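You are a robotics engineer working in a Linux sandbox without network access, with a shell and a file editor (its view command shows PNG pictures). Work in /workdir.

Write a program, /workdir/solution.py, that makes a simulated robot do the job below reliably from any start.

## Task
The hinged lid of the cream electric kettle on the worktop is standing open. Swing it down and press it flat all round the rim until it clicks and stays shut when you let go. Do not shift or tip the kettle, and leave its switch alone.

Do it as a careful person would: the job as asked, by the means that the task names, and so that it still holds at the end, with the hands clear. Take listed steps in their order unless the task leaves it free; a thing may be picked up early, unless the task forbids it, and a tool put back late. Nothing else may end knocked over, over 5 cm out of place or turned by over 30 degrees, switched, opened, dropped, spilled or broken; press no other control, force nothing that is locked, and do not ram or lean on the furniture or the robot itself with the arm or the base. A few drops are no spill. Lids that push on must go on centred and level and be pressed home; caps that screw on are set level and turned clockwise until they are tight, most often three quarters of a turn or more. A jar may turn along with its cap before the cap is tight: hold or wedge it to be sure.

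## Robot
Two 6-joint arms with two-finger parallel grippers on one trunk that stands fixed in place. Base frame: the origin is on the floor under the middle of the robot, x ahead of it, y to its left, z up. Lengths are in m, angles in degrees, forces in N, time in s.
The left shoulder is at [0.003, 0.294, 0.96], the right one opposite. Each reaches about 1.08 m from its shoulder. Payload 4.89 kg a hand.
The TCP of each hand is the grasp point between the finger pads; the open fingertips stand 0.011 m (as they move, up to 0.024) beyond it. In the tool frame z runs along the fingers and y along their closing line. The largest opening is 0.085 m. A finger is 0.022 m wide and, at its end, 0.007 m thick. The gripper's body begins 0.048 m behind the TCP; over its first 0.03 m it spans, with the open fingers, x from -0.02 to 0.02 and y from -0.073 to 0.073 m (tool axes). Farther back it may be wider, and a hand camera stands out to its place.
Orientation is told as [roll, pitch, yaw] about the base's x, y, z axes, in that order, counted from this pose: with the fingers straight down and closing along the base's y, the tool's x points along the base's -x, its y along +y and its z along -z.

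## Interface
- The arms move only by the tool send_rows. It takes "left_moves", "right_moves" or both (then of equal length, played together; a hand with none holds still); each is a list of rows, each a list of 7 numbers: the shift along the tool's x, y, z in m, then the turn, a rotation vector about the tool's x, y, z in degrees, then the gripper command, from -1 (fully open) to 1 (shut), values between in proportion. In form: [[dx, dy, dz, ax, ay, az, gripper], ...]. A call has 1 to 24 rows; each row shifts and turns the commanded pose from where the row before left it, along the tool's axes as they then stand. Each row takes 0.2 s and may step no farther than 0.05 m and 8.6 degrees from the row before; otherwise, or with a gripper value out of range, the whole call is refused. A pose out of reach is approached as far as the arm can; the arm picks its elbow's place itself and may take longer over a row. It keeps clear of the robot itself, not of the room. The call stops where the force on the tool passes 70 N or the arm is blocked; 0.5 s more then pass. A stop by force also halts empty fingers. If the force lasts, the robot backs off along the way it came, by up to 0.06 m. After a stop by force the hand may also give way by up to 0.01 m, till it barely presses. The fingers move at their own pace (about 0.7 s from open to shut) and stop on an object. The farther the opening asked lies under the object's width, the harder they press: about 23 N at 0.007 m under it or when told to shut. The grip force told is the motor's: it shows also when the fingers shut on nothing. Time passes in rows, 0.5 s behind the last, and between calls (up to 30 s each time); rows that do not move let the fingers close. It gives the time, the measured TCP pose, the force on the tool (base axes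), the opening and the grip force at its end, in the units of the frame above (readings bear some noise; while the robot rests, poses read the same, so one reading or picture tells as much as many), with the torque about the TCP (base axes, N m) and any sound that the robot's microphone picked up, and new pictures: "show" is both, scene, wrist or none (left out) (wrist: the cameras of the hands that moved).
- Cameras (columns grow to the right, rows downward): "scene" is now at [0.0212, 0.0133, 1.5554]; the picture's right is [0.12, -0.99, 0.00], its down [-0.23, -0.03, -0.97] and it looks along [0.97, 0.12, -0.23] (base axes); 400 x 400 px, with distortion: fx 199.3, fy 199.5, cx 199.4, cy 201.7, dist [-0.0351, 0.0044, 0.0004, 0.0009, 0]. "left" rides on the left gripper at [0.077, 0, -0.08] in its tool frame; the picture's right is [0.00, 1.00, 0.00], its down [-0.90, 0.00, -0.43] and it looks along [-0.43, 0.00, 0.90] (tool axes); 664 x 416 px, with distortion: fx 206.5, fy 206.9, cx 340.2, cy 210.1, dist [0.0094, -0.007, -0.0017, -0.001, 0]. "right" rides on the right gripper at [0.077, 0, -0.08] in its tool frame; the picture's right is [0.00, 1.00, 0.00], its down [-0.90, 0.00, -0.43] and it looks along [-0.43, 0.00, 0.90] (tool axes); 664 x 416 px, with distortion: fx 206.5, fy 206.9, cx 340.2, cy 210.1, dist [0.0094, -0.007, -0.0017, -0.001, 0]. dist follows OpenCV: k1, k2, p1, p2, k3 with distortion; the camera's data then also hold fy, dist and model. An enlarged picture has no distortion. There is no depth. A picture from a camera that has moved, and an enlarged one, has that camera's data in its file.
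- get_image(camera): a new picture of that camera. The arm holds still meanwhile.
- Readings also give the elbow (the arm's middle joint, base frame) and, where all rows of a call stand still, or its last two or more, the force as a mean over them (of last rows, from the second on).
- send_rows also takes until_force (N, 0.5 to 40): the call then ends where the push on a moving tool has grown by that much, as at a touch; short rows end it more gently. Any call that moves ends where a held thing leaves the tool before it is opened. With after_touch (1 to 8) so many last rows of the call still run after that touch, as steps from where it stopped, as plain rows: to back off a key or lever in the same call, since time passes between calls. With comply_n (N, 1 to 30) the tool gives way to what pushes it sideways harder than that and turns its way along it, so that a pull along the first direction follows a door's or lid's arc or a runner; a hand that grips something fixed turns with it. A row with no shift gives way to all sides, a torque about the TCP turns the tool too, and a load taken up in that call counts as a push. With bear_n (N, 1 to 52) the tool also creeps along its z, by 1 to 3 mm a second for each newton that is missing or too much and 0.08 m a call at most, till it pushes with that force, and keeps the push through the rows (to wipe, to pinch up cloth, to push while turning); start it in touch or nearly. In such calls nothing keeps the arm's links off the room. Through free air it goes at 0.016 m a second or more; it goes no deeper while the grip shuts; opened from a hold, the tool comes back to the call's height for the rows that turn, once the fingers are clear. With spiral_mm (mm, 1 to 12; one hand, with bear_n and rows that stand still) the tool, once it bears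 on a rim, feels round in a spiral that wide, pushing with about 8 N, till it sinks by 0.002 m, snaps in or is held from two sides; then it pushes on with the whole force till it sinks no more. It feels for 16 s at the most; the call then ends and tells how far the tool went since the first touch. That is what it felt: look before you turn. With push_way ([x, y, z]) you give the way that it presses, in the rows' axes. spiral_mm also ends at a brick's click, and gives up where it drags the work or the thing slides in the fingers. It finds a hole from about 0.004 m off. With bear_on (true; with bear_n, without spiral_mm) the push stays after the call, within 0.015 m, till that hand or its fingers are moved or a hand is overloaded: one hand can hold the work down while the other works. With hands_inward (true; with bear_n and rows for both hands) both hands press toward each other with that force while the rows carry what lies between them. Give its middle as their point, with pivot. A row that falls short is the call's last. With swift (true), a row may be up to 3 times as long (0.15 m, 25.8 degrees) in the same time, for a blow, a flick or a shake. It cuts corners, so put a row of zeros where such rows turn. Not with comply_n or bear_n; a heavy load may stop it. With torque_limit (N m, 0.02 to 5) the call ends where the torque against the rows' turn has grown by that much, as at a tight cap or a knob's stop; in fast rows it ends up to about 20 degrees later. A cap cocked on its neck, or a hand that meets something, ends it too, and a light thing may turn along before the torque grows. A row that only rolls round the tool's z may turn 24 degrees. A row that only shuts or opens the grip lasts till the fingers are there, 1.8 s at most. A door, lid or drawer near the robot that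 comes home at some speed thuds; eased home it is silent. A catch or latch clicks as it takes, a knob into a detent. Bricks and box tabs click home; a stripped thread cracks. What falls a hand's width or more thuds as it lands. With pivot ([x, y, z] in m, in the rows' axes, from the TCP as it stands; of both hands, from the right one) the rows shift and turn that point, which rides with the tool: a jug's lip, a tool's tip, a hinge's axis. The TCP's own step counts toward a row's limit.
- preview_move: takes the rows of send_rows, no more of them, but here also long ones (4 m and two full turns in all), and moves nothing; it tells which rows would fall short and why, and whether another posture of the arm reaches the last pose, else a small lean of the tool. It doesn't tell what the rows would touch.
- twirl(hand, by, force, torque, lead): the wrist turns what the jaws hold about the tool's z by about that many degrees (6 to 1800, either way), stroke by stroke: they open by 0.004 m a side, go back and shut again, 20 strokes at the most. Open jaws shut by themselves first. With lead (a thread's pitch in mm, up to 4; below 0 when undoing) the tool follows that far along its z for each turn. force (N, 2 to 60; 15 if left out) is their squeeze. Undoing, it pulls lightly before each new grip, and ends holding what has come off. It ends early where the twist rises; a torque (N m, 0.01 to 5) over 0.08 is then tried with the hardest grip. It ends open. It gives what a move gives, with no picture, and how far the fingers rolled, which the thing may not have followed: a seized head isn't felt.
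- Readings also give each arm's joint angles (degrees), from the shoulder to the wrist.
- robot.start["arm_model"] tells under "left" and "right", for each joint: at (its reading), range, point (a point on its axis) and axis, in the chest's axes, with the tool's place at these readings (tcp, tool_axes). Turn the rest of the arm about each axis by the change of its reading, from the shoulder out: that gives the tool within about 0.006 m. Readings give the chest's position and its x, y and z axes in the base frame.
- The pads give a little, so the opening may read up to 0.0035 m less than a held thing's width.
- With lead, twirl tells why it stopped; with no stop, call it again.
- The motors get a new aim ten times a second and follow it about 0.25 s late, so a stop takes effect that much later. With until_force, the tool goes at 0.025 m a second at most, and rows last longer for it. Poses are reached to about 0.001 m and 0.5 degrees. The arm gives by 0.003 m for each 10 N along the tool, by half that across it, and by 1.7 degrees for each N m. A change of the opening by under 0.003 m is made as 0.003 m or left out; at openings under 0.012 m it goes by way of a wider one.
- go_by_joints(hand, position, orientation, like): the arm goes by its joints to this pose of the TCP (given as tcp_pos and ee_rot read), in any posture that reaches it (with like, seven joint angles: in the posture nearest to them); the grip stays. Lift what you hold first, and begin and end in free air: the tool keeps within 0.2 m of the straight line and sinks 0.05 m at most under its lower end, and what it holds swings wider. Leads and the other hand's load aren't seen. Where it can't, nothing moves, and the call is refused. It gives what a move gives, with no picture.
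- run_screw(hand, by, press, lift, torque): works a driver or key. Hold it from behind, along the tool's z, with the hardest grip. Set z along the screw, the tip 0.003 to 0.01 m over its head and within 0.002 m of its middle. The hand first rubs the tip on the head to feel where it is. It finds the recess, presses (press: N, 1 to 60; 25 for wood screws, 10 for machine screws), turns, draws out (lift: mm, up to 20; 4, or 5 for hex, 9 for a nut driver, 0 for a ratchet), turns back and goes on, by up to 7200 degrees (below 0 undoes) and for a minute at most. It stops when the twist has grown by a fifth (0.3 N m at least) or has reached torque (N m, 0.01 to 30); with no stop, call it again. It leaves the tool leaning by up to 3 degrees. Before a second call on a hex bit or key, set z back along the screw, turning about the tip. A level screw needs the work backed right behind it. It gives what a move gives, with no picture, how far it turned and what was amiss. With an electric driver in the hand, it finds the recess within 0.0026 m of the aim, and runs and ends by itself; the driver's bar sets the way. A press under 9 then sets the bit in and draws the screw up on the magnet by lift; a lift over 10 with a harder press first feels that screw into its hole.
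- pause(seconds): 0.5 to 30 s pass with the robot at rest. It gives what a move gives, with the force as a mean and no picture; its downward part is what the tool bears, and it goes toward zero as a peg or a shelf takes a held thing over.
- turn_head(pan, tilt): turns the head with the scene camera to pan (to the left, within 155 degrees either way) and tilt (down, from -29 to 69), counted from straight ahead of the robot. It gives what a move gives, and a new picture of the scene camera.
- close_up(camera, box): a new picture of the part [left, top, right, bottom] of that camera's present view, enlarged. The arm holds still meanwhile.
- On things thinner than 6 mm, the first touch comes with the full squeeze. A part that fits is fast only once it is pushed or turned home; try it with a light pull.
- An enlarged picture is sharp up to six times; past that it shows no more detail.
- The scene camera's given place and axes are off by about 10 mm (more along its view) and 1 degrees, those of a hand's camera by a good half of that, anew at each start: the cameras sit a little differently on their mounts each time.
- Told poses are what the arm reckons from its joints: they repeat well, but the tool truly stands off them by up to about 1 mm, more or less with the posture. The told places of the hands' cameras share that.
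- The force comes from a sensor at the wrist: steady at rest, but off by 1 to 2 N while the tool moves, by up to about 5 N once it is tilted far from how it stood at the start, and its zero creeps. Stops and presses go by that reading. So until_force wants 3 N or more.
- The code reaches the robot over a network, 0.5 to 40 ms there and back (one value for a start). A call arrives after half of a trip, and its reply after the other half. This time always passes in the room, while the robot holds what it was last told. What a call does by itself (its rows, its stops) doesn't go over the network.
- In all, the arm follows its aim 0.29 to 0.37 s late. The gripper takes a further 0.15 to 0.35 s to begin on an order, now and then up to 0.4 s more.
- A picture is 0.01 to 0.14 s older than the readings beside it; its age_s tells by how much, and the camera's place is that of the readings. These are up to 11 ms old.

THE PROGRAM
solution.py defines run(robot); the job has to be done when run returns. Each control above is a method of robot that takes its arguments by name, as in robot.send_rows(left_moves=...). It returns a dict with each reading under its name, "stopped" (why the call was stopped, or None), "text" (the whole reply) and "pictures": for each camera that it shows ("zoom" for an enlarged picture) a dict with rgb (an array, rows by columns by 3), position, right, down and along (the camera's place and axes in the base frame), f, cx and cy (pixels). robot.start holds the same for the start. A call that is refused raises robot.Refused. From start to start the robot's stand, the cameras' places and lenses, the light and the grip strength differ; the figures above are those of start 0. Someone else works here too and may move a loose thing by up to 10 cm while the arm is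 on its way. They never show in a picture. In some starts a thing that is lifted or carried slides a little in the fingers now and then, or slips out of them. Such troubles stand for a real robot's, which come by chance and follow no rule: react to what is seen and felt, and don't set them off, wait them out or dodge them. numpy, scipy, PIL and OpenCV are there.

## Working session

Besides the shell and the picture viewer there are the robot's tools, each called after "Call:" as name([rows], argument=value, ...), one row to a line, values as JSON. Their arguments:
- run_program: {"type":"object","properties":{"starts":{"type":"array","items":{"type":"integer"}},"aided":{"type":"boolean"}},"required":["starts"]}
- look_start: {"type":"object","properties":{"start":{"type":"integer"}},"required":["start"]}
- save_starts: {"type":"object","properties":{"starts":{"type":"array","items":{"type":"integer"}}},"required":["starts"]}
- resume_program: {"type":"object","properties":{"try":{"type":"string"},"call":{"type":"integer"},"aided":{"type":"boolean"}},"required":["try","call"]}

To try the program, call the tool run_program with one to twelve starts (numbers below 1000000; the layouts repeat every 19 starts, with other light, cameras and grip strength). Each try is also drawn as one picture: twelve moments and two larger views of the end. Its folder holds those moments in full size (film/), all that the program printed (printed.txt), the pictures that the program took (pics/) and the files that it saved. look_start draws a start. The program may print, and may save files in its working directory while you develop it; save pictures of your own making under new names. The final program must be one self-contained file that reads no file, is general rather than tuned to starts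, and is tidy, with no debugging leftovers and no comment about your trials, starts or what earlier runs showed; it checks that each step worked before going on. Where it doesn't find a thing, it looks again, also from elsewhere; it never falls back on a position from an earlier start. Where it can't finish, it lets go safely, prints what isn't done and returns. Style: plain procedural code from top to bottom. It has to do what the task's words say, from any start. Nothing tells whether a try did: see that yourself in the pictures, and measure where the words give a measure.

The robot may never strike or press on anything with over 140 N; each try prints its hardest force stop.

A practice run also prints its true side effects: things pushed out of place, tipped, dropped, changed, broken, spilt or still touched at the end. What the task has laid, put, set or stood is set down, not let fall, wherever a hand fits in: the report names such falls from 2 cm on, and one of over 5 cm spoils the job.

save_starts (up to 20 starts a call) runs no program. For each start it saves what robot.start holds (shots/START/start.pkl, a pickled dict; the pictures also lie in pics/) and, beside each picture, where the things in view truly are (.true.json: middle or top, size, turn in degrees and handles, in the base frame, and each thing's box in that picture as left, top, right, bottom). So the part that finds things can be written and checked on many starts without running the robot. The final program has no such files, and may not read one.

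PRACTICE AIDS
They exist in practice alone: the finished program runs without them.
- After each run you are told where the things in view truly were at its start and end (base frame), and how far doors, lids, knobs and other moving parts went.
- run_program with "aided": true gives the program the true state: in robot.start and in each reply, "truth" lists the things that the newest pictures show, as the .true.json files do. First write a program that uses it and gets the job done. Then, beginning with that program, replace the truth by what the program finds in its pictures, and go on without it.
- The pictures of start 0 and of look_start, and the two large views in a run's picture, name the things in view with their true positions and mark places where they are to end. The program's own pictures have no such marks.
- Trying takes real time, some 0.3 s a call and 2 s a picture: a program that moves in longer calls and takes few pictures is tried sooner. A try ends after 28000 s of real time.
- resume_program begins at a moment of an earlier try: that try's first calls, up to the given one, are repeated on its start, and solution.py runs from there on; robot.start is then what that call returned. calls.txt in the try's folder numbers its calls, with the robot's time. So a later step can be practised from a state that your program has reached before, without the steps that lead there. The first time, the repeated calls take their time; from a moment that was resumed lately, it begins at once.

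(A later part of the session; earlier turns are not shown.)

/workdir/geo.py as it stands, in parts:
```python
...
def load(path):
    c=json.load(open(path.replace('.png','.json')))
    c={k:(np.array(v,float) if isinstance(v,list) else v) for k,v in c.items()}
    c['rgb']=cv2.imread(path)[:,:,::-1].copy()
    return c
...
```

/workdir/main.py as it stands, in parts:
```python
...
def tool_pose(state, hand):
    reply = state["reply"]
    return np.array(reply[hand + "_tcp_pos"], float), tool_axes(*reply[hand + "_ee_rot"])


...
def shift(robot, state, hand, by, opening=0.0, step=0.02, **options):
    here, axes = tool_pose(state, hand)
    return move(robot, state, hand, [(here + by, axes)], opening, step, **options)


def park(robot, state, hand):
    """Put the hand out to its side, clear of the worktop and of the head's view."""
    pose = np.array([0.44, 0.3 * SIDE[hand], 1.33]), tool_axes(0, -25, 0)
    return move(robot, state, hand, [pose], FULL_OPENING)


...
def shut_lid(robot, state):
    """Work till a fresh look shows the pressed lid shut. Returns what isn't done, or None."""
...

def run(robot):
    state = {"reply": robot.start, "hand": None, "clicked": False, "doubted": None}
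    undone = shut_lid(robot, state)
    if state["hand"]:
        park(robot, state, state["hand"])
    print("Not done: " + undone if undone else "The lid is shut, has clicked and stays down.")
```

```bash
cd /workdir && for d in runs/010_*; do echo == $d; grep -E "lidsc|survey|search|still_|swing_|press_" $d/log.txt | cut -c1-140; grep -E "touched" $d/log.txt | awk '{print $6, $(NF)}' | tr '\n' ';'; echo; done | head -300; cat runs/010_start1/calls.txt | head -60; ls runs/010_start1
```

```text
== runs/010_start1
lidsc best [88 80] 1.05 | shut -1.00 mid -1.00 open 1.05
search {'centre': [0.8182, 0.0589, 1.1272], 'spout': 88}
lidsc best [92 76] 0.78 | shut 0.35 mid 0.12 open 0.78
lidsc best [88 80] 0.79 | shut 0.40 mid 0.52 open 0.79
survey {'centre': [0.8178, 0.0594, 1.124], 'spout': 88, 'tilt': 80, 'mount': [-0.0049, -0.0012, -0.0044]}
still_ True
swing_ True
lidsc best [76  0] 0.44 | shut 0.44 mid 0.18 open 0.29
lidsc best [80  0] 1.11 | shut 1.11 mid 0.12 open 0.36
survey {'centre': [0.8174, 0.0596, 1.1244], 'spout': 88, 'tilt': 0, 'mount': [-0.0049, -0.0011, -0.0042]}
still_ True
press_ True
lidsc best [76  0] 0.47 | shut 0.47 mid 0.16 open 0.27
lidsc best [78  0] 1.13 | shut 1.13 mid 0.16 open 0.36
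survey {'centre': [0.8168, 0.0595, 1.1243], 'spout': 88, 'tilt': 0, 'mount': [-0.0046, -0.001, -0.004]}
1.1489] 15;1.1566] 12;1.1565] 12;1.1579] 11;1.1574] 12;
== runs/010_start12
lidsc best [88 82] 0.98 | shut -1.00 mid -1.00 open 0.98
search {'centre': [0.8786, 0.0856, 1.1251], 'spout': 88}
lidsc best [88 80] 1.08 | shut 0.19 mid 0.34 open 1.08
lidsc best [88 82] 1.04 | shut 0.42 mid 0.44 open 1.04
survey {'centre': [0.8692, 0.0585, 1.1262], 'spout': 88, 'tilt': 82, 'mount': [0.001, 0.0008, 0.0031]}
still_ True
swing_ True
lidsc best [74  0] 0.50 | shut 0.50 mid 0.05 open 0.30
lidsc best [74  0] 1.22 | shut 1.22 mid 0.24 open 0.24
survey {'centre': [0.8692, 0.0587, 1.1266], 'spout': 88, 'tilt': 0, 'mount': [0.0008, 0.0008, 0.0032]}
still_ True
press_ True
lidsc best [74  0] 0.56 | shut 0.56 mid 0.07 open 0.28
lidsc best [78  0] 1.22 | shut 1.22 mid 0.22 open 0.22
survey {'centre': [0.8694, 0.0584, 1.1265], 'spout': 88, 'tilt': 0, 'mount': [0.001, 0.0007, 0.0028]}
1.1492] 16;1.157] 13;1.1569] 13;1.158] 13;1.1573] 13;
== runs/010_start14
lidsc best [88 82] 0.92 | shut -1.00 mid -1.00 open 0.92
search {'centre': [0.8817, 0.0402, 1.1324], 'spout': 88}
lidsc best [88 82] 0.73 | shut 0.28 mid 0.09 open 0.73
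lidsc best [88 82] 0.97 | shut 0.42 mid 0.40 open 0.97
survey {'centre': [0.8688, 0.0581, 1.1218], 'spout': 88, 'tilt': 82, 'mount': [0.0, -0.0023, -0.0088]}
still_ True
swing_ True
lidsc best [80  0] 0.35 | shut 0.35 mid 0.21 open 0.28
lidsc best [78  0] 1.20 | shut 1.20 mid 0.24 open 0.31
survey {'centre': [0.8696, 0.0583, 1.1219], 'spout': 88, 'tilt': 0, 'mount': [-0.0005, -0.0025, -0.0099]}
still_ True
press_ True
lidsc best [78  0] 0.36 | shut 0.36 mid 0.19 open 0.30
lidsc best [78  0] 1.22 | shut 1.22 mid 0.34 open 0.30
survey {'centre': [0.8691, 0.0589, 1.1218], 'spout': 88, 'tilt': 0, 'mount': [-0.0009, -0.0023, -0.0095]}
1.1495] 13;1.157] 11;1.1571] 10;1.1581] 10;1.1575] 10;
== runs/010_start15
lidsc best [88 82] 1.02 | shut -1.00 mid -1.00 open 1.02
search {'centre': [0.88, 0.0608, 1.13], 'spout': 88}
lidsc best [88 78] 1.00 | shut 0.17 mid 0.35 open 1.00
lidsc best [88 80] 0.93 | shut 0.27 mid 0.36 open 0.93
survey {'centre': [0.8721, 0.0566, 1.1283], 'spout': 90, 'tilt': 80, 'mount': [-0.0068, 0.0018, 0.0073]}
still_ True
swing_ True
lidsc best [78  0] 0.32 | shut 0.32 mid 0.22 open 0.28
lidsc best [80  0] 1.22 | shut 1.22 mid 0.27 open 0.29
survey {'centre': [0.8719, 0.0572, 1.1285], 'spout': 90, 'tilt': 0, 'mount': [-0.0076, 0.0018, 0.0073]}
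still_ True
press_ True
lidsc best [104  24] 0.27 | shut 0.25 mid 0.22 open 0.27
lidsc best [84  0] 1.19 | shut 1.19 mid 0.18 open 0.29
survey {'centre': [0.872, 0.0571, 1.1284], 'spout': 90, 'tilt': 0, 'mount': [-0.0074, 0.0018, 0.0069]}
1.1494] 17;1.1572] 13;1.1571] 14;1.1576] 14;1.1571] 14;
== runs/010_start16
lidsc best [88 82] 0.95 | shut -1.00 mid -1.00 open 0.95
search {'centre': [0.8552, 0.0669, 1.1173], 'spout': 88}
lidsc best [88 80] 0.90 | shut 0.62 mid 0.20 open 0.90
lidsc best [88 82] 1.04 | shut 0.48 mid 0.41 open 1.04
survey {'centre': [0.871, 0.0567, 1.1269], 'spout': 88, 'tilt': 82, 'mount': [-0.0003, 0.0001, 0.0006]}
still_ True
swing_ True
lidsc best [92  0] 0.38 | shut 0.38 mid 0.22 open 0.29
lidsc best [80  0] 1.28 | shut 1.28 mid 0.42 open 0.21
survey {'centre': [0.8711, 0.0574, 1.127], 'spout': 88, 'tilt': 0, 'mount': [-0.0011, -0.0001, -0.0002]}
still_ True
press_ True
lidsc best [78  0] 0.41 | shut 0.41 mid 0.25 open 0.32
lidsc best [78  0] 1.27 | shut 1.27 mid 0.38 open 0.20
survey {'centre': [0.8713, 0.0581, 1.127], 'spout': 88, 'tilt': 0, 'mount': [-0.0025, -0.0002, -0.0006]}
1.1484] 18;1.1565] 13;1.1565] 13;1.157] 13;1.1565] 13;
== runs/010_start17
lidsc best [88 82] 0.94 | shut -1.00 mid -1.00 open 0.94
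search {'centre': [0.8988, 0.0437, 1.1343], 'spout': 88}
lidsc best [90 80] 0.88 | shut 0.24 mid 0.21 open 0.88
lidsc best [88 82] 1.05 | shut 0.40 mid 0.36 open 1.05
survey {'centre': [0.8711, 0.0572, 1.1303], 'spout': 90, 'tilt': 82, 'mount': [0.0105, 0.0021, 0.0082]}
still_ True
swing_ True
lidsc best [76  0] 0.63 | shut 0.63 mid 0.04 open 0.34
lidsc best [80  0] 1.23 | shut 1.23 mid 0.42 open 0.27
survey {'centre': [0.8715, 0.057, 1.1307], 'spout': 90, 'tilt': 0, 'mount': [0.0107, 0.002, 0.0074]}
still_ True
press_ True
lidsc best [94  0] 0.59 | shut 0.59 mid 0.08 open 0.28
lidsc best [76  0] 1.24 | shut 1.24 mid 0.49 open 0.28
survey {'centre': [0.8707, 0.0569, 1.1308], 'spout': 90, 'tilt': 0, 'mount': [0.0108, 0.0021, 0.0083]}
1.1494] 19;1.1574] 14;1.1573] 15;1.1578] 14;1.1576] 15;
== runs/010_start18
lidsc best [88 80] 0.97 | shut -1.00 mid -1.00 open 0.97
search {'centre': [0.8727, 0.0447, 1.1301], 'spout': 88}
lidsc best [88 84] 0.76 | shut 0.12 mid 0.21 open 0.76
lidsc best [90 82] 0.85 | shut 0.36 mid 0.55 open 0.85
survey {'centre': [0.8718, 0.0579, 1.1196], 'spout': 86, 'tilt': 84, 'mount': [-0.0017, 0.0019, 0.0072]}
still_ True
swing_ True
lidsc best [72  0] 0.39 | shut 0.39 mid 0.16 open 0.24
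lidsc best [72  0] 1.26 | shut 1.26 mid 0.20 open 0.37
survey {'centre': [0.871, 0.0577, 1.1197], 'spout': 86, 'tilt': 0, 'mount': [-0.0017, 0.0019, 0.0079]}
still_ True
press_ True
lidsc best [72  0] 0.45 | shut 0.45 mid 0.14 open 0.26
lidsc best [72  0] 1.28 | shut 1.28 mid 0.21 open 0.33
survey {'centre': [0.8711, 0.0581, 1.1196], 'spout': 86, 'tilt': 0, 'mount': [-0.0019, 0.0019, 0.0076]}
1.15] 11;1.1576] (;1.1574] 10;1.1582] (;1.1577] (;
== runs/010_start19
lidsc best [88 82] 1.00 | shut -1.00 mid -1.00 open 1.00
search {'centre': [0.9174, 0.0572, 1.1121], 'spout': 88}
lidsc best [90 78] 0.88 | shut 0.51 mid 0.18 open 0.88
lidsc best [88 80] 0.92 | shut 0.32 mid 0.34 open 0.92
survey {'centre': [0.9218, 0.0578, 1.1225], 'spout': 90, 'tilt': 80, 'mount': [-0.0035, 0.0021, 0.008]}
still_ True
swing_ True
lidsc best [102  26] 0.30 | shut 0.23 mid 0.26 open 0.30
lidsc best [80  0] 1.22 | shut 1.22 mid 0.29 open 0.28
survey {'centre': [0.9211, 0.0576, 1.1224], 'spout': 90, 'tilt': 0, 'mount': [-0.0034, 0.0022, 0.0085]}
still_ True
press_ True
lidsc best [78  0] 0.34 | shut 0.34 mid 0.29 open 0.26
lidsc best [80  0] 1.23 | shut 1.23 mid 0.29 open 0.28
survey {'centre': [0.9215, 0.0575, 1.1228], 'spout': 90, 'tilt': 0, 'mount': [-0.0033, 0.002, 0.0079]}
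1.1478] 15;1.1557] 12;1.1555] 11;1.1562] 11;1.1555] 11;
== runs/010_start2
lidsc best [88 80] 1.02 | shut -1.00 mid -1.00 open 1.02
search {'centre': [0.8891, 0.0572, 1.131], 'spout': 88}
lidsc best [90 80] 1.06 | shut 0.29 mid 0.25 open 1.06
lidsc best [88 82] 0.93 | shut 0.45 mid 0.39 open 0.93
survey {'centre': [0.8709, 0.0576, 1.1278], 'spout': 88, 'tilt': 82, 'mount': [-0.0021, -0.0, -0.0]}
still_ True
swing_ True
lidsc best [94  0] 0.50 | shut 0.50 mid 0.22 open 0.26
lidsc best [76  0] 1.24 | shut 1.24 mid 0.29 open 0.25
survey {'centre': [0.8713, 0.0578, 1.1277], 'spout': 88, 'tilt': 0, 'mount': [-0.0026, -0.0001, -0.0003]}
still_ True
press_ True
lidsc best [94  0] 0.47 | shut 0.47 mid 0.23 open 0.33
lidsc best [82  0] 1.24 | shut 1.24 mid 0.26 open 0.27
survey {'centre': [0.8713, 0.0577, 1.1277], 'spout': 88, 'tilt': 0, 'mount': [-0.0026, -0.0002, -0.0006]}
1.1497] 17;1.1573] 13;1.1572] 13;1.158] 13;1.1575] 13;
== runs/010_start5
lidsc best [88 82] 0.91 | shut -1.00 mid -1.00 open 0.91
search {'centre': [0.8931, 0.0635, 1.1162], 'spout': 88}
lidsc best [90 78] 1.06 | shut 0.26 mid 0.22 open 1.06
lidsc best [88 80] 1.00 | shut 0.43 mid 0.20 open 1.00
survey {'centre': [0.8714, 0.0567, 1.1255], 'spout': 90, 'tilt': 78, 'mount': [-0.0016, 0.0018, 0.0071]}
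still_ True
swing_ True
lidsc best [80 74] 0.29 | shut 0.21 mid 0.22 open 0.29
lidsc best [80  0] 0.98 | shut 0.98 mid 0.21 open 0.33
survey {'centre': [0.8711, 0.058, 1.1253], 'spout': 90, 'tilt': 0, 'mount': [-0.003, 0.0018, 0.0071]}
still_ True
press_ True
lidsc best [90 28] 0.29 | shut 0.22 mid 0.21 open 0.29
lidsc best [80  0] 1.01 | shut 1.01 mid 0.28 open 0.35
survey {'centre': [0.8711, 0.0581, 1.1254], 'spout': 90, 'tilt': 0, 'mount': [-0.0033, 0.0019, 0.007]}
1.151] 14;1.1588] 11;1.1586] 12;1.1596] 11;1.1587] 11;
== runs/010_start8
lidsc best [88 82] 0.97 | shut -1.00 mid -1.00 open 0.97
search {'centre': [0.8761, 0.05, 1.1349], 'spout': 88}
lidsc best [88 84] 0.71 | shut 0.19 mid 0.10 open 0.71
lidsc best [90 82] 0.89 | shut 0.40 mid 0.61 open 0.89
survey {'centre': [0.8704, 0.0572, 1.1208], 'spout': 88, 'tilt': 82, 'mount': [-0.0019, 0.0011, 0.0043]}
still_ True
swing_ True
lidsc best [84  0] 0.47 | shut 0.47 mid 0.10 open 0.26
lidsc best [74  0] 1.31 | shut 1.31 mid 0.29 open 0.30
survey {'centre': [0.87, 0.0575, 1.1211], 'spout': 88, 'tilt': 0, 'mount': [-0.0023, 0.0012, 0.0047]}
still_ True
press_ True
lidsc best [74  2] 0.34 | shut 0.34 mid 0.20 open 0.23
lidsc best [74  0] 1.26 | shut 1.26 mid 0.30 open 0.31
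survey {'centre': [0.8704, 0.0573, 1.121], 'spout': 88, 'tilt': 0, 'mount': [-0.0021, 0.0011, 0.004]}
1.1492] 13;1.1569] 10;1.1568] 10;1.1576] 10;1.1573] (;
== runs/010_start9
lidsc best [84 84] 0.82 | shut -1.00 mid -1.00 open 0.82
search {'centre': [0.8494, 0.0657, 1.123], 'spout': 84}
lidsc best [88 80] 0.84 | shut 0.63 mid 0.22 open 0.84
lidsc best [86 84] 0.87 | shut 0.42 mid 0.47 open 0.87
survey {'centre': [0.8703, 0.0572, 1.1253], 'spout': 88, 'tilt': 84, 'mount': [0.0012, -0.0017, -0.0064]}
still_ True
swing_ True
lidsc best [88  0] 0.63 | shut 0.63 mid 0.18 open 0.32
lidsc best [74  0] 1.15 | shut 1.15 mid -0.10 open 0.23
survey {'centre': [0.8701, 0.0573, 1.1249], 'spout': 88, 'tilt': 0, 'mount': [0.001, -0.0016, -0.0065]}
still_ True
press_ True
lidsc best [88  0] 0.57 | shut 0.57 mid 0.13 open 0.29
lidsc best [74  0] 1.10 | shut 1.10 mid -0.14 open 0.24
survey {'centre': [0.8693, 0.0574, 1.1251], 'spout': 88, 'tilt': 0, 'mount': [0.0011, -0.0015, -0.006]}
1.1477] 17;1.1557] 12;1.1557] 12;1.1561] 12;1.1558] 12;
1 1.7 s send_rows
2 3.3 s send_rows
3 4.4 s turn_head
4 4.4 s get_image
5 5.9 s close_up
6 9.0 s send_rows
7 9.0 s get_image
8 9.0 s close_up
9 11.1 s send_rows
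10 11.1 s get_image
11 11.2 s close_up
12 13.5 s send_rows
13 17.7 s send_rows
14 17.8 s get_image
15 22.0 s send_rows
16 23.5 s send_rows
17 27.3 s send_rows
18 30.8 s send_rows
19 31.6 s send_rows
20 34.3 s send_rows
21 35.9 s send_rows
22 39.4 s send_rows
23 39.4 s get_image
24 39.4 s close_up
25 41.6 s send_rows
26 41.7 s get_image
27 41.7 s close_up
28 52.0 s send_rows
29 52.0 s get_image
30 53.8 s send_rows
31 56.6 s send_rows
32 58.1 s send_rows
33 60.9 s send_rows
34 62.5 s send_rows
35 65.4 s send_rows
36 66.8 s send_rows
37 69.9 s send_rows
38 71.6 s send_rows
39 74.4 s send_rows
40 75.8 s send_rows
41 78.6 s send_rows
42 80.3 s send_rows
43 83.1 s send_rows
44 84.6 s send_rows
45 86.4 s send_rows
46 87.8 s send_rows
47 87.9 s get_image
48 87.9 s close_up
49 90.0 s send_rows
50 90.0 s get_image
51 90.1 s close_up
52 92.9 s send_rows
calls.txt
data.pkl
film
film.png
log.txt
pics
printed.txt
solution.py
```

```bash
cd /workdir && grep touched runs/010_start18/log.txt; cat runs/010_start18/printed.txt; ls runs/010_start18/film runs/010_start18/pics
```

```text
move touched t=30.1 [0.8124, 0.079, 1.15] F[-0.1, -0.2, 3.3] w0.0204 J[20, 40, 0, 86, 217, 106, 72]  stopped in row 11  
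move touched t=55.2 [0.8275, 0.0897, 1.1576] F[0.8, -0.8, 2.6] w0.0 J[11, 27, 0, 79, 156, 80, -8]  stopped in row 9 ( 
move touched t=63.7 [0.8272, 0.0371, 1.1574] F[0.6, -0.8, 2.5] w0.0 J[16, 30, 0, 74, 154, 84, -5]  stopped in row 10  
move touched t=72.5 [0.89, 0.0324, 1.1582] F[0.4, -0.7, 1.6] w0.0 J[15, 39, 0, 60, 148, 83, -6]  stopped in row 9 ( 
move touched t=80.7 [0.8971, 0.0856, 1.1577] F[0.4, -0.2, 2.2] w0.0 J[10, 36, 0, 63, 149, 80, -8]  stopped in row 9 ( 
The lid is shut, has clicked and stays down.
runs/010_start18/film:
00_0s.png
01_5s.png
02_11s.png
03_17s.png
04_30s.png
05_36s.png
06_51s.png
07_57s.png
08_70s.png
09_77s.png
10_88s.png
11_91s.png

runs/010_start18/pics:
000_left.json
000_left.png
000_right.json
000_right.png
000_scene.json
000_scene.png
003_scene.json
003_scene.png
004_scene.json
004_scene.png
005_zoom.json
005_zoom.png
007_left.json
007_left.png
008_zoom.json
008_zoom.png
011_left.json
011_left.png
012_zoom.json
012_zoom.png
016_left.json
016_left.png
028_left.json
028_left.png
029_zoom.json
029_zoom.png
032_left.json
032_left.png
033_zoom.json
033_zoom.png
036_left.json
036_left.png
059_left.json
059_left.png
060_zoom.json
060_zoom.png
063_left.json
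063_left.png
064_zoom.json
064_zoom.png
```

View /workdir/runs/010_start18/film.png

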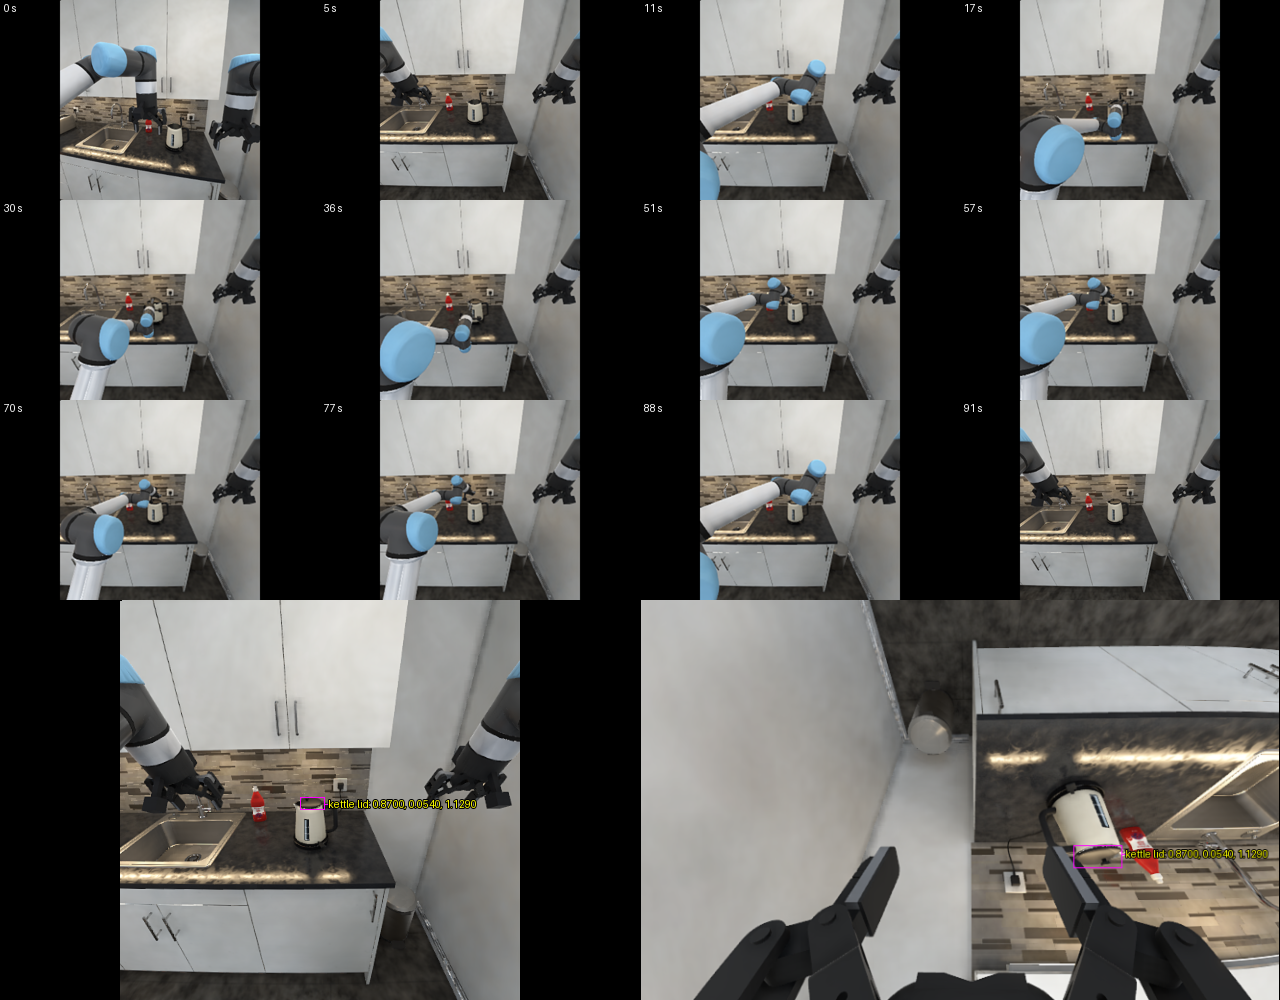

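```bash
cd /workdir && python - <<'E'
s=open('main.py').read()
old=s[s.index('def run(robot):'):]
new='''def run(robot):
    state = {"reply": robot.start, "hand": None, "clicked": False, "doubted": None}
    try:
        undone = shut_lid(robot, state)
    except robot.Refused as refusal:
        undone = f"the lid is not known to be shut, as a call was refused ({refusal})"
        if state["hand"]:
            shift(robot, state, state["hand"], -0.1 * tool_pose(state, state["hand"])[1][:, 2], 0.03)
    if state["hand"]:
        park(robot, state, state["hand"])
    print("Not done: " + undone if undone else "The lid is shut, has clicked and stays down.")
'''
open('main.py','w').write(s.replace(old,new))
E
ls shots; python - <<'E'
import pickle,glob
for i in range(20):
    try:
        d=pickle.load(open(f'/workdir/shots/{i}/start.pkl','rb'))
        print(i,d['left_tcp_pos'],d['right_tcp_pos'],d['head pan, tilt'] if 'head pan, tilt' in d else '')
    except Exception as e: print(i,e)
print(list(d.keys()))
print(d['text'][:1500])
E
```

```text
0
1
10
11
12
13
14
15
16
17
18
2
3
4
5
6
7
8
9
0 [0.3635, 0.136, 1.3733] [0.3491, -0.1691, 1.3153] [7.1, 13.1]
1 [0.3544, 0.1584, 1.3156] [0.3708, -0.1148, 1.3546] [8.6, 21.9]
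2 [0.3569, 0.1513, 1.3156] [0.3732, -0.1062, 1.3162] [5.5, 32.6]
3 [0.34, 0.1864, 1.315] [0.3644, -0.135, 1.3156] [10.0, 24.7]
4 [0.3583, 0.1493, 1.3158] [0.3492, -0.1689, 1.3154] [1.0, 25.2]
5 [0.3367, 0.1926, 1.3165] [0.3695, -0.1194, 1.3155] [12.1, 31.8]
6 [0.3612, 0.1427, 1.3157] [0.3539, -0.1594, 1.3156] [-2.4, 18.6]
7 [0.3386, 0.1902, 1.3158] [0.3607, -0.1437, 1.3155] [-12.7, 26.4]
8 [0.3534, 0.1607, 1.3159] [0.3538, -0.1592, 1.3153] [-9.4, 26.2]
9 [0.3436, 0.1802, 1.3359] [0.3673, -0.1242, 1.3724] [-1.1, 28.0]
10 [0.3628, 0.1373, 1.3154] [0.3736, -0.1042, 1.3692] [-9.7, 12.5]
11 [0.3396, 0.1883, 1.3159] [0.3619, -0.14, 1.3409] [-9.0, 16.2]
12 [0.3556, 0.1552, 1.3154] [0.3643, -0.1318, 1.316] [2.0, 35.6]
13 [0.3534, 0.1603, 1.3159] [0.3485, -0.1708, 1.3699] [-8.3, 33.5]
14 [0.3422, 0.1831, 1.316] [0.3611, -0.1422, 1.3157] [13.4, 28.4]
15 [0.365, 0.1316, 1.3586] [0.3685, -0.1213, 1.3154] [-0.1, 28.1]
16 [0.3461, 0.1757, 1.3156] [0.3707, -0.1163, 1.3159] [-7.7, 12.5]
17 [0.3575, 0.1507, 1.3707] [0.3668, -0.1277, 1.3159] [-2.5, 23.2]
18 [0.359, 0.147, 1.3542] [0.3562, -0.1546, 1.3156] [11.0, 12.5]
19 [Errno 2] No such file or directory: '/workdir/shots/19/start.pkl'
['stopped', 'text', 'time_s', 'left_tcp_pos', 'left_ee_rot', 'left_wrist_force', 'left_ft_torque', 'left_gripper_width', 'left_grasp_force', 'left_joint angles', 'left_elbow', 'right_tcp_pos', 'right_ee_rot', 'right_wrist_force', 'right_ft_torque', 'right_gripper_width', 'right_grasp_force', 'right_joint angles', 'right_elbow', 'chest position', 'chest axes', 'head pan, tilt', 'pictures', 'arm_model']
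time_s: 0.0
left_tcp_pos: [0.359, 0.147, 1.3542]
left_ee_rot: [0.0, 0.0, 0.0]
left_wrist_force: [0.0, 0.0, 0.0]
left_ft_torque: [0.0, 0.0, 0.0]
left_gripper_width: 0.0852
left_grasp_force: 0.1
left_joint angles: [23.1, -6.3, 0.0, 63.3, 57.0, 90.0, 23.1]
left_elbow: [0.0139, 0.4319, 1.3821]
right_tcp_pos: [0.3562, -0.1546, 1.3156]
right_ee_rot: [0.0, 0.0, 0.0]
right_wrist_force: [0.0, 0.0, 0.0]
right_ft_torque: [0.0, 0.0, 0.0]
right_gripper_width: 0.0852
right_grasp_force: 0.0
right_joint angles: [22.2, -10.1, 0.0, 72.9, 62.8, 90.0, 22.2]
right_elbow: [-0.0121, -0.442, 1.378]
chest position: [0.0, -0.0001, 0.96]
chest axes: [[1.0, -0.0002, 0.0], [0.0002, 1.0, 0.0], [0.0, 0.0, 1.0]]
head pan, tilt: [11.0, 12.5]
```

```bash
cd /workdir && python - <<'E'
import pickle
m={tuple(pickle.load(open(f'/workdir/shots/{i}/start.pkl','rb'))['left_tcp_pos']):i for i in range(19)}
open('inject_tail.py','w').write('''

_STARTS=%r
_S={'n':0,'k':None,'m':0}
_survey0,_sight0,_move0=survey,sight,move
_ONE={1:(1,[0,.06,0]),2:(1,[0,-.06,0]),3:(1,[.08,0,0]),4:(1,[-.08,0,0]),5:(2,[0,.06,0]),6:(2,[.08,0,0])}
_ALL={8:[0,.006,.008],9:[0,-.006,-.008],11:[.008,0,0],12:[-.008,0,0],13:[0,-.006,.008],14:[0,.006,-.008]}
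def survey(robot,state,hand,kettle):
    r=_survey0(robot,state,hand,kettle); _S['n']+=1; k=_S['k']
    if k==7 and _S['n']==2: return None
    if r and k in _ONE and _S['n']==_ONE[k][0]: r['centre']=r['centre']+_ONE[k][1]
    if r and k in _ALL: r['centre']=r['centre']+_ALL[k]
    return r
def sight(robot,camera,low,high):
    if _S['k']==0 and camera=='scene': return None
    return _sight0(robot,camera,low,high)
def move(robot,state,hand,way,*a,**k):
    if _S['k']==10 and len(way)==24: robot.send_rows(left_moves=[[1,0,0,0,0,0,0]])
    return _move0(robot,state,hand,way,*a,**k)
_run0=run
def run(robot):
    p=np.array(robot.start['left_tcp_pos'])
    _S['k']=min(_STARTS.items(),key=lambda kv:np.linalg.norm(p-kv[0]))[1]
    print('scenario',_S['k'])
    _run0(robot)
'''%m)
E
cat main.py inject_tail.py debug_tail.py > solution.py && python -c "import solution"
```

```text
(no output)
```

Call:
run_program(starts=[0,1,2,3,4,5,6,7,8,9,10,11], aided=true)

```text
start 0: the program ran to its end; ended at 97 s after 52 calls; force stops 0; side effects: none; picture: runs/011_start0/film.png
truly, at the start (base frame, m): kettle lid middle [0.921, 0.004, 1.186], turned to 82.0 degrees (shut 0.0, open 82.0)
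truly, at the end (base frame, m): kettle lid middle [0.92, 0.054, 1.129], turned to -0.0 degrees (shut 0.0, open 82.0)
truly, parts that move: kettle lid turns from 0 (shut) to 82 (open) degrees: 82 at the start, -0 to 82 on the way, -0 at the end; kettle switch turns from 0 (shut) to 14 (open) degrees: 0 at the start, 0 to 0 on the way, 0 at the end
scenario 0
The lid is shut, has clicked and stays down.

start 1: the program ran to its end; ended at 110 s after 63 calls; force stops 0; side effects: none; picture: runs/011_start1/film.png
truly, at the start (base frame, m): kettle lid middle [0.821, 0.004, 1.186], turned to 82.0 degrees (shut 0.0, open 82.0)
truly, at the end (base frame, m): kettle lid middle [0.82, 0.054, 1.129], turned to -0.0 degrees (shut 0.0, open 82.0)
truly, parts that move: kettle lid turns from 0 (shut) to 82 (open) degrees: 82 at the start, -0 to 82 on the way, -0 at the end; kettle switch turns from 0 (shut) to 14 (open) degrees: 0 at the start, 0 to 0 on the way, 0 at the end
scenario 1
The lid is shut, has clicked and stays down.

start 2: the program ran to its end; ended at 113 s after 63 calls; force stops 0; side effects: none; picture: runs/011_start2/film.png
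truly, at the start (base frame, m): kettle lid middle [0.871, 0.005, 1.186], turned to 82.0 degrees (shut 0.0, open 82.0)
truly, at the end (base frame, m): kettle lid middle [0.87, 0.055, 1.129], turned to -0.0 degrees (shut 0.0, open 82.0)
truly, parts that move: kettle lid turns from 0 (shut) to 82 (open) degrees: 82 at the start, -0 to 82 on the way, -0 at the end; kettle switch turns from 0 (shut) to 14 (open) degrees: 0 at the start, 0 to 0 on the way, 0 at the end
scenario 2
The lid is shut, has clicked and stays down.

start 3: the program ran to its end; ended at 118 s after 69 calls; force stops 0; side effects: none; picture: runs/011_start3/film.png
truly, at the start (base frame, m): kettle lid middle [0.921, 0.004, 1.186], turned to 82.0 degrees (shut 0.0, open 82.0)
truly, at the end (base frame, m): kettle lid middle [0.92, 0.054, 1.129], turned to -0.0 degrees (shut 0.0, open 82.0)
truly, parts that move: kettle lid turns from 0 (shut) to 82 (open) degrees: 82 at the start, -0 to 82 on the way, -0 at the end; kettle switch turns from 0 (shut) to 14 (open) degrees: 0 at the start, 0 to 0 on the way, 0 at the end
scenario 3
The lid is shut, has clicked and stays down.

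start 4: the program ran to its end; ended at 130 s after 68 calls; force stops 0; side effects: none; picture: runs/011_start4/film.png
truly, at the start (base frame, m): kettle lid middle [0.821, 0.004, 1.186], turned to 82.0 degrees (shut 0.0, open 82.0)
truly, at the end (base frame, m): kettle lid middle [0.82, 0.054, 1.129], turned to -0.0 degrees (shut 0.0, open 82.0)
truly, parts that move: kettle lid turns from 0 (shut) to 82 (open) degrees: 82 at the start, -0 to 82 on the way, -0 at the end; kettle switch turns from 0 (shut) to 14 (open) degrees: 0 at the start, 0 to 0 on the way, 0 at the end
scenario 4
The lid is shut, has clicked and stays down.

start 5: the program ran to its end; ended at 112 s after 62 calls; force stops 0; side effects: none; picture: runs/011_start5/film.png
truly, at the start (base frame, m): kettle lid middle [0.871, 0.004, 1.186], turned to 82.0 degrees (shut 0.0, open 82.0)
truly, at the end (base frame, m): kettle lid middle [0.87, 0.054, 1.129], turned to -0.0 degrees (shut 0.0, open 82.0)
truly, parts that move: kettle lid turns from 0 (shut) to 82 (open) degrees: 82 at the start, -0 to 82 on the way, -0 at the end; kettle switch turns from 0 (shut) to 14 (open) degrees: 0 at the start, 0 to 0 on the way, 0 at the end
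scenario 5
The lid is shut, has clicked and stays down.

start 6: the program ran to its end; ended at 120 s after 68 calls; force stops 0; side effects: none; picture: runs/011_start6/film.png
truly, at the start (base frame, m): kettle lid middle [0.921, 0.004, 1.186], turned to 82.0 degrees (shut 0.0, open 82.0)
truly, at the end (base frame, m): kettle lid middle [0.92, 0.054, 1.129], turned to -0.0 degrees (shut 0.0, open 82.0)
truly, parts that move: kettle lid turns from 0 (shut) to 82 (open) degrees: 82 at the start, -0 to 82 on the way, -0 at the end; kettle switch turns from 0 (shut) to 14 (open) degrees: 0 at the start, 0 to 0 on the way, 0 at the end
scenario 6
The lid is shut, has clicked and stays down.

start 7: the program ran to its end; ended at 102 s after 62 calls; force stops 0; side effects: none; picture: runs/011_start7/film.png
truly, at the start (base frame, m): kettle lid middle [0.821, 0.004, 1.186], turned to 82.0 degrees (shut 0.0, open 82.0)
truly, at the end (base frame, m): kettle lid middle [0.82, 0.054, 1.129], turned to -0.0 degrees (shut 0.0, open 82.0)
truly, parts that move: kettle lid turns from 0 (shut) to 82 (open) degrees: 82 at the start, -0 to 82 on the way, -0 at the end; kettle switch turns from 0 (shut) to 14 (open) degrees: 0 at the start, 0 to 0 on the way, 0 at the end
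scenario 7
The lid is shut, has clicked and stays down.

start 8: the program ran to its end; ended at 98 s after 52 calls; force stops 0; side effects: none; picture: runs/011_start8/film.png
truly, at the start (base frame, m): kettle lid middle [0.871, 0.004, 1.186], turned to 82.0 degrees (shut 0.0, open 82.0)
truly, at the end (base frame, m): kettle lid middle [0.87, 0.054, 1.129], turned to -0.0 degrees (shut 0.0, open 82.0)
truly, parts that move: kettle lid turns from 0 (shut) to 82 (open) degrees: 82 at the start, -0 to 82 on the way, -0 at the end; kettle switch turns from 0 (shut) to 14 (open) degrees: 0 at the start, 0 to 0 on the way, 0 at the end
scenario 8
The lid is shut, has clicked and stays down.

start 9: the program ran to its end; ended at 87 s after 52 calls; force stops 0; side effects: none; picture: runs/011_start9/film.png
truly, at the start (base frame, m): kettle lid middle [0.871, 0.004, 1.186], turned to 82.0 degrees (shut 0.0, open 82.0)
truly, at the end (base frame, m): kettle lid middle [0.87, 0.054, 1.129], turned to -0.0 degrees (shut 0.0, open 82.0)
truly, parts that move: kettle lid turns from 0 (shut) to 82 (open) degrees: 82 at the start, -0 to 82 on the way, -0 at the end; kettle switch turns from 0 (shut) to 14 (open) degrees: 0 at the start, 0 to 0 on the way, 0 at the end
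scenario 9
The lid is shut, has clicked and stays down.

start 10: the program ran to its end; ended at 33 s after 20 calls; force stops 0; side effects: none; picture: runs/011_start10/film.png
truly, at the start (base frame, m): kettle lid middle [0.871, 0.004, 1.186], turned to 82.0 degrees (shut 0.0, open 82.0)
truly, at the end (base frame, m): kettle lid middle [0.871, 0.054, 1.129], turned to -0.0 degrees (shut 0.0, open 82.0)
truly, parts that move: kettle lid turns from 0 (shut) to 82 (open) degrees: 82 at the start, -0 to 82 on the way, -0 at the end; kettle switch turns from 0 (shut) to 14 (open) degrees: 0 at the start, 0 to 0 on the way, 0 at the end
scenario 10
Not done: the lid is not known to be shut, as a call was refused (row 1 steps farther than a row can; nothing moved)

start 11: the program ran to its end; ended at 86 s after 52 calls; force stops 0; side effects: none; picture: runs/011_start11/film.png
truly, at the start (base frame, m): kettle lid middle [0.871, 0.004, 1.186], turned to 82.0 degrees (shut 0.0, open 82.0)
truly, at the end (base frame, m): kettle lid middle [0.87, 0.054, 1.129], turned to -0.0 degrees (shut 0.0, open 82.0)
truly, parts that move: kettle lid turns from 0 (shut) to 82 (open) degrees: 82 at the start, -0 to 82 on the way, -0 at the end; kettle switch turns from 0 (shut) to 14 (open) degrees: 0 at the start, 0 to 0 on the way, 0 at the end
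scenario 11
The lid is shut, has clicked and stays down.
```

```bash
cd /workdir && for k in 0 3 4 6 7 8 9 11; do d=runs/011_start$k; echo == $d; grep -E "survey|search|still_|swing_|press_|touched|short|click" $d/log.txt | sed -E 's/J\[[^]]*\]//; s/\[\(.*//' | cut -c1-130; done; grep -B3 search runs/011_start7/log.txt | cut -c1-150
```

```text
== runs/011_start0
search {'centre': [0.9165, 0.0638, 1.1331], 'spout': 84}
survey {'centre': [0.9181, 0.0557, 1.1307], 'spout': 88, 'tilt': 82, 'mount': [0.0084, -0.0008, -0.0035]}
still_ True
move touched t=31.4 [0.8583, 0.0782, 1.1483] F[3.9, 0.0, 5.6] w0.02   stopped in row 20  
move arrived t=35.1 [0.8191, 0.0787, 1.1507] F[3.8, -0.9, 3.0] w0.0203  click  
swing_ True
survey {'centre': [0.9184, 0.0576, 1.1308], 'spout': 88, 'tilt': 0, 'mount': [0.0065, -0.001, -0.0043]}
still_ True
move touched t=57.7 [0.8741, 0.0889, 1.1561] F[2.0, -1.6, 4.0] w0.0   stopped in row 15  
move touched t=67.4 [0.8762, 0.035, 1.1558] F[1.3, -1.1, 4.0] w0.0   stopped in row 16  
move touched t=77.4 [0.9378, 0.0325, 1.157] F[2.1, -1.2, 5.1] w0.0   stopped in row 15  
move touched t=87.0 [0.9438, 0.0866, 1.1564] F[1.4, -1.0, 4.9] w0.0   stopped in row 15  
press_ True
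survey {'centre': [0.9183, 0.0586, 1.131], 'spout': 88, 'tilt': 0, 'mount': [0.0057, -0.0012, -0.0047]}
== runs/011_start3
search {'centre': [0.9232, 0.0667, 1.1209], 'spout': 84}
survey {'centre': [1.0005, 0.0562, 1.1212], 'spout': 88, 'tilt': 82, 'mount': [-0.0007, 0.0013, 0.005]}
still_ False
swing_ False
survey None
search {'centre': [0.9232, 0.0667, 1.1208], 'spout': 84}
survey {'centre': [0.92, 0.0563, 1.1214], 'spout': 88, 'tilt': 82, 'mount': [-0.0006, 0.0014, 0.0054]}
still_ True
move touched t=54.9 [0.8605, 0.0771, 1.1488] F[3.8, 5.6, 4.0] w0.0199   stopped in row 14  
move arrived t=58.8 [0.8213, 0.0775, 1.152] F[3.5, 4.4, 1.3] w0.0204  click  
swing_ True
survey {'centre': [0.9197, 0.0568, 1.1215], 'spout': 88, 'tilt': 0, 'mount': [-0.0009, 0.0014, 0.0057]}
still_ True
move touched t=80.5 [0.8749, 0.0882, 1.1564] F[1.7, 2.2, 1.8] w0.0   stopped in row 10  
move touched t=89.5 [0.8771, 0.0339, 1.1561] F[0.3, 2.0, 2.7] w0.0   stopped in row 11  
move touched t=98.6 [0.9389, 0.032, 1.1572] F[1.2, 1.7, 2.2] w0.0   stopped in row 10  
move touched t=107.4 [0.945, 0.0862, 1.1564] F[1.9, 2.4, 2.4] w0.0   stopped in row 11  
press_ True
survey {'centre': [0.9205, 0.0565, 1.1218], 'spout': 88, 'tilt': 0, 'mount': [-0.0011, 0.0012, 0.0047]}
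== runs/011_start4
search {'centre': [0.8116, 0.0766, 1.1316], 'spout': 88}
survey {'centre': [0.7401, 0.0576, 1.1285], 'spout': 88, 'tilt': 82, 'mount': [-0.0073, 0.0004, 0.0016]}
still_ True
swing_ True
survey {'centre': [0.8191, 0.0565, 1.1288], 'spout': 88, 'tilt': 82, 'mount': [-0.0067, 0.0005, 0.0025]}
still_ True
move touched t=64.9 [0.7593, 0.0784, 1.1492] F[-1.5, 1.5, 0.3] w0.02   stopped in row 18  
move arrived t=68.4 [0.7197, 0.0797, 1.1521] F[-0.6, 1.5, -1.5] w0.0203  click  
swing_ True
survey {'centre': [0.8202, 0.058, 1.1288], 'spout': 88, 'tilt': 0, 'mount': [-0.0076, 0.0004, 0.0015]}
still_ True
move touched t=90.9 [0.7748, 0.0899, 1.1569] F[0.1, 0.7, 1.7] w0.0   stopped in row 13  
move touched t=100.4 [0.7777, 0.0354, 1.1567] F[0.2, 0.5, 1.7] w0.0   stopped in row 14  
move touched t=110.1 [0.839, 0.0328, 1.1577] F[-0.6, 0.6, 1.9] w0.0   stopped in row 14  
move touched t=119.7 [0.8455, 0.0863, 1.1574] F[-0.7, 0.5, 0.8] w0.0   stopped in row 13  
press_ True
survey {'centre': [0.8203, 0.0574, 1.1284], 'spout': 88, 'tilt': 0, 'mount': [-0.0072, 0.0003, 0.0013]}
== runs/011_start6
search {'centre': [0.9114, 0.0676, 1.1118], 'spout': 88}
survey {'centre': [0.9187, 0.0581, 1.1204], 'spout': 90, 'tilt': 80, 'mount': [0.0014, -0.0031, -0.0113]}
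still_ True
move touched t=30.1 [0.8577, 0.0759, 1.1496] F[-4.0, 0.5, 2.6] w0.02   stopped in row 13  
move arrived t=33.6 [0.8181, 0.0765, 1.1522] F[-3.9, 0.6, 1.5] w0.0203  click  
swing_ True
survey {'centre': [0.9984, 0.0582, 1.1206], 'spout': 90, 'tilt': 0, 'mount': [0.0011, -0.0028, -0.0114]}
still_ False
press_ False
survey None
search {'centre': [0.9113, 0.0676, 1.1119], 'spout': 90}
survey {'centre': [0.9179, 0.0582, 1.1204], 'spout': 90, 'tilt': 0, 'mount': [0.0012, -0.0027, -0.0108]}
still_ True
move touched t=82.4 [0.8719, 0.0884, 1.1567] F[-1.6, 0.0, 2.9] w0.0   stopped in row 13  
move touched t=91.4 [0.8766, 0.0339, 1.1568] F[-2.0, -0.2, 2.3] w0.0   stopped in row 13  
move touched t=100.6 [0.9384, 0.0336, 1.1578] F[-3.1, 0.5, 2.7] w0.0   stopped in row 12  
move touched t=109.6 [0.942, 0.0881, 1.1573] F[-2.8, 0.0, 2.2] w0.0   stopped in row 13  
press_ True
survey {'centre': [0.9178, 0.0588, 1.1206], 'spout': 90, 'tilt': 0, 'mount': [0.0007, -0.0028, -0.0108]}
== runs/011_start7
search {'centre': [0.8166, 0.0721, 1.1182], 'spout': 88}
survey {'centre': [0.8188, 0.0585, 1.1256], 'spout': 88, 'tilt': 82, 'mount': [0.0015, -0.0027, -0.0106]}
still_ True
move touched t=30.0 [0.7589, 0.0799, 1.1488] F[1.1, -0.2, 2.2] w0.0196   stopped in row 16  
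move arrived t=33.9 [0.72, 0.0807, 1.1512] F[1.4, 1.0, 0.1] w0.0196  click  
swing_ True
survey None
search {'centre': [0.8165, 0.0721, 1.1182], 'spout': 88}
survey {'centre': [0.8197, 0.0579, 1.1258], 'spout': 88, 'tilt': 0, 'mount': [0.0021, -0.0031, -0.0111]}
still_ True
move touched t=65.4 [0.7749, 0.0893, 1.1568] F[0.5, 1.2, 3.5] w0.0   stopped in row 12  
move touched t=74.4 [0.7778, 0.0351, 1.1566] F[-1.1, 1.9, 3.2] w0.0   stopped in row 13  
move touched t=83.6 [0.8391, 0.0329, 1.1576] F[0.6, 1.5, 2.7] w0.0   stopped in row 12  
move touched t=92.6 [0.8446, 0.0873, 1.1572] F[0.8, 1.8, 2.5] w0.0   stopped in row 12  
press_ True
survey {'centre': [0.8193, 0.0593, 1.1261], 'spout': 88, 'tilt': 0, 'mount': [0.001, -0.003, -0.0111]}
== runs/011_start8
search {'centre': [0.8762, 0.05, 1.1349], 'spout': 88}
survey {'centre': [0.8703, 0.063, 1.129], 'spout': 88, 'tilt': 82, 'mount': [-0.002, 0.001, 0.0042]}
still_ True
move touched t=31.6 [0.8107, 0.0856, 1.1491] F[1.0, -0.1, 3.5] w0.02   stopped in row 18  
move arrived t=35.5 [0.7716, 0.0862, 1.1519] F[2.8, -0.2, 2.1] w0.0204  click  
swing_ True
survey {'centre': [0.8701, 0.0629, 1.129], 'spout': 88, 'tilt': 0, 'mount': [-0.0016, 0.0011, 0.0042]}
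still_ True
move touched t=58.4 [0.8252, 0.0945, 1.1567] F[1.2, -0.3, 2.1] w0.0   stopped in row 14  
move touched t=68.2 [0.8278, 0.0399, 1.157] F[1.5, 0.1, 1.6] w0.0   stopped in row 15  
move touched t=78.0 [0.8901, 0.0375, 1.158] F[0.7, 1.1, 2.9] w0.0   stopped in row 13  
move touched t=87.8 [0.8959, 0.0924, 1.1566] F[1.3, 0.8, 2.3] w0.0   stopped in row 14  
press_ True
survey {'centre': [0.87, 0.0632, 1.1292], 'spout': 88, 'tilt': 0, 'mount': [-0.0021, 0.001, 0.0041]}
== runs/011_start9
search {'centre': [0.8494, 0.0657, 1.123], 'spout': 84}
survey {'centre': [0.87, 0.0514, 1.1174], 'spout': 88, 'tilt': 84, 'mount': [0.0012, -0.0015, -0.0059]}
still_ True
move touched t=28.5 [0.8105, 0.0711, 1.1479] F[1.1, -0.2, 5.9] w0.0197   stopped in row 11  
move arrived t=32.1 [0.7713, 0.0718, 1.1508] F[0.9, 0.6, 3.7] w0.0197  click  
swing_ True
survey {'centre': [0.8702, 0.0508, 1.1174], 'spout': 88, 'tilt': 0, 'mount': [0.0014, -0.0018, -0.0067]}
still_ True
move touched t=53.2 [0.8257, 0.0826, 1.1559] F[1.6, 0.5, 3.8] w0.0   stopped in row 9 ( 
move touched t=61.2 [0.8275, 0.0282, 1.1553] F[0.8, 0.5, 4.2] w0.0   stopped in row 9 ( 
move touched t=69.5 [0.8896, 0.0257, 1.1555] F[1.9, 0.4, 4.3] w0.0   stopped in row 9 ( 
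move touched t=77.5 [0.8956, 0.0802, 1.1565] F[2.2, 0.1, 4.3] w0.0   stopped in row 9 ( 
press_ True
survey {'centre': [0.87, 0.0515, 1.1177], 'spout': 88, 'tilt': 0, 'mount': [0.0007, -0.0017, -0.0066]}
== runs/011_start11
search {'centre': [0.8781, 0.0664, 1.1331], 'spout': 88}
survey {'centre': [0.8791, 0.0558, 1.1142], 'spout': 90, 'tilt': 80, 'mount': [-0.0004, 0.0005, 0.0017]}
still_ True
move touched t=29.2 [0.8189, 0.0715, 1.1493] F[0.6, -4.0, -1.1] w0.0196   stopped in row 9 ( 
move arrived t=32.9 [0.7797, 0.0713, 1.1522] F[0.8, -2.8, -1.7] w0.0196  click  
swing_ True
survey {'centre': [0.8787, 0.0573, 1.1138], 'spout': 90, 'tilt': 0, 'mount': [-0.0015, 0.0004, 0.0014]}
still_ True
move touched t=53.7 [0.833, 0.0875, 1.1586] F[0.5, -1.2, 0.0] w0.0   stopped in row 5 ( 
move touched t=61.1 [0.8364, 0.033, 1.1577] F[0.3, -1.7, 0.1] w0.0   stopped in row 6 ( 
move touched t=68.8 [0.8996, 0.0335, 1.1577] F[1.3, -1.7, 0.4] w0.0   stopped in row 6 ( 
move touched t=76.3 [0.9031, 0.0878, 1.1571] F[0.6, -2.0, 0.7] w0.0   stopped in row 6 ( 
press_ True
survey {'centre': [0.8801, 0.0576, 1.1143], 'spout': 90, 'tilt': 0, 'mount': [-0.0026, -0.0001, -0.0005]}
move arrived t=3.1 [0.4394, -0.3005, 1.3297] F[-0.4, 0.9, 0.6] w0.0853 J[-3, -25, 0, 90, 90, 89, -3]   [('lid', 82.0, [0.821, 0.004, 1.186])]
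fit_bo [0.8166 0.0721 1.1182]
lidsc best [88 82] 0.97 | shut -1.00 mid -1.00 open 0.97
search {'centre': [0.8166, 0.0721, 1.1182], 'spout': 88}
--
move arrived t=44.1 [0.441, 0.3, 1.329] F[0.1, 1.6, 0.7] w0.0848 J[-3, -25, 0, 91, 91, 88, -3]   [('lid', -0.0, [0.821, 0.054, 1.129])]
fit_bo [0.8165 0.0721 1.1182]
lidsc best [  0 104] 0.45 | shut -1.00 mid -1.00 open 0.45
search {'centre': [0.8165, 0.0721, 1.1182], 'spout': 88}
```

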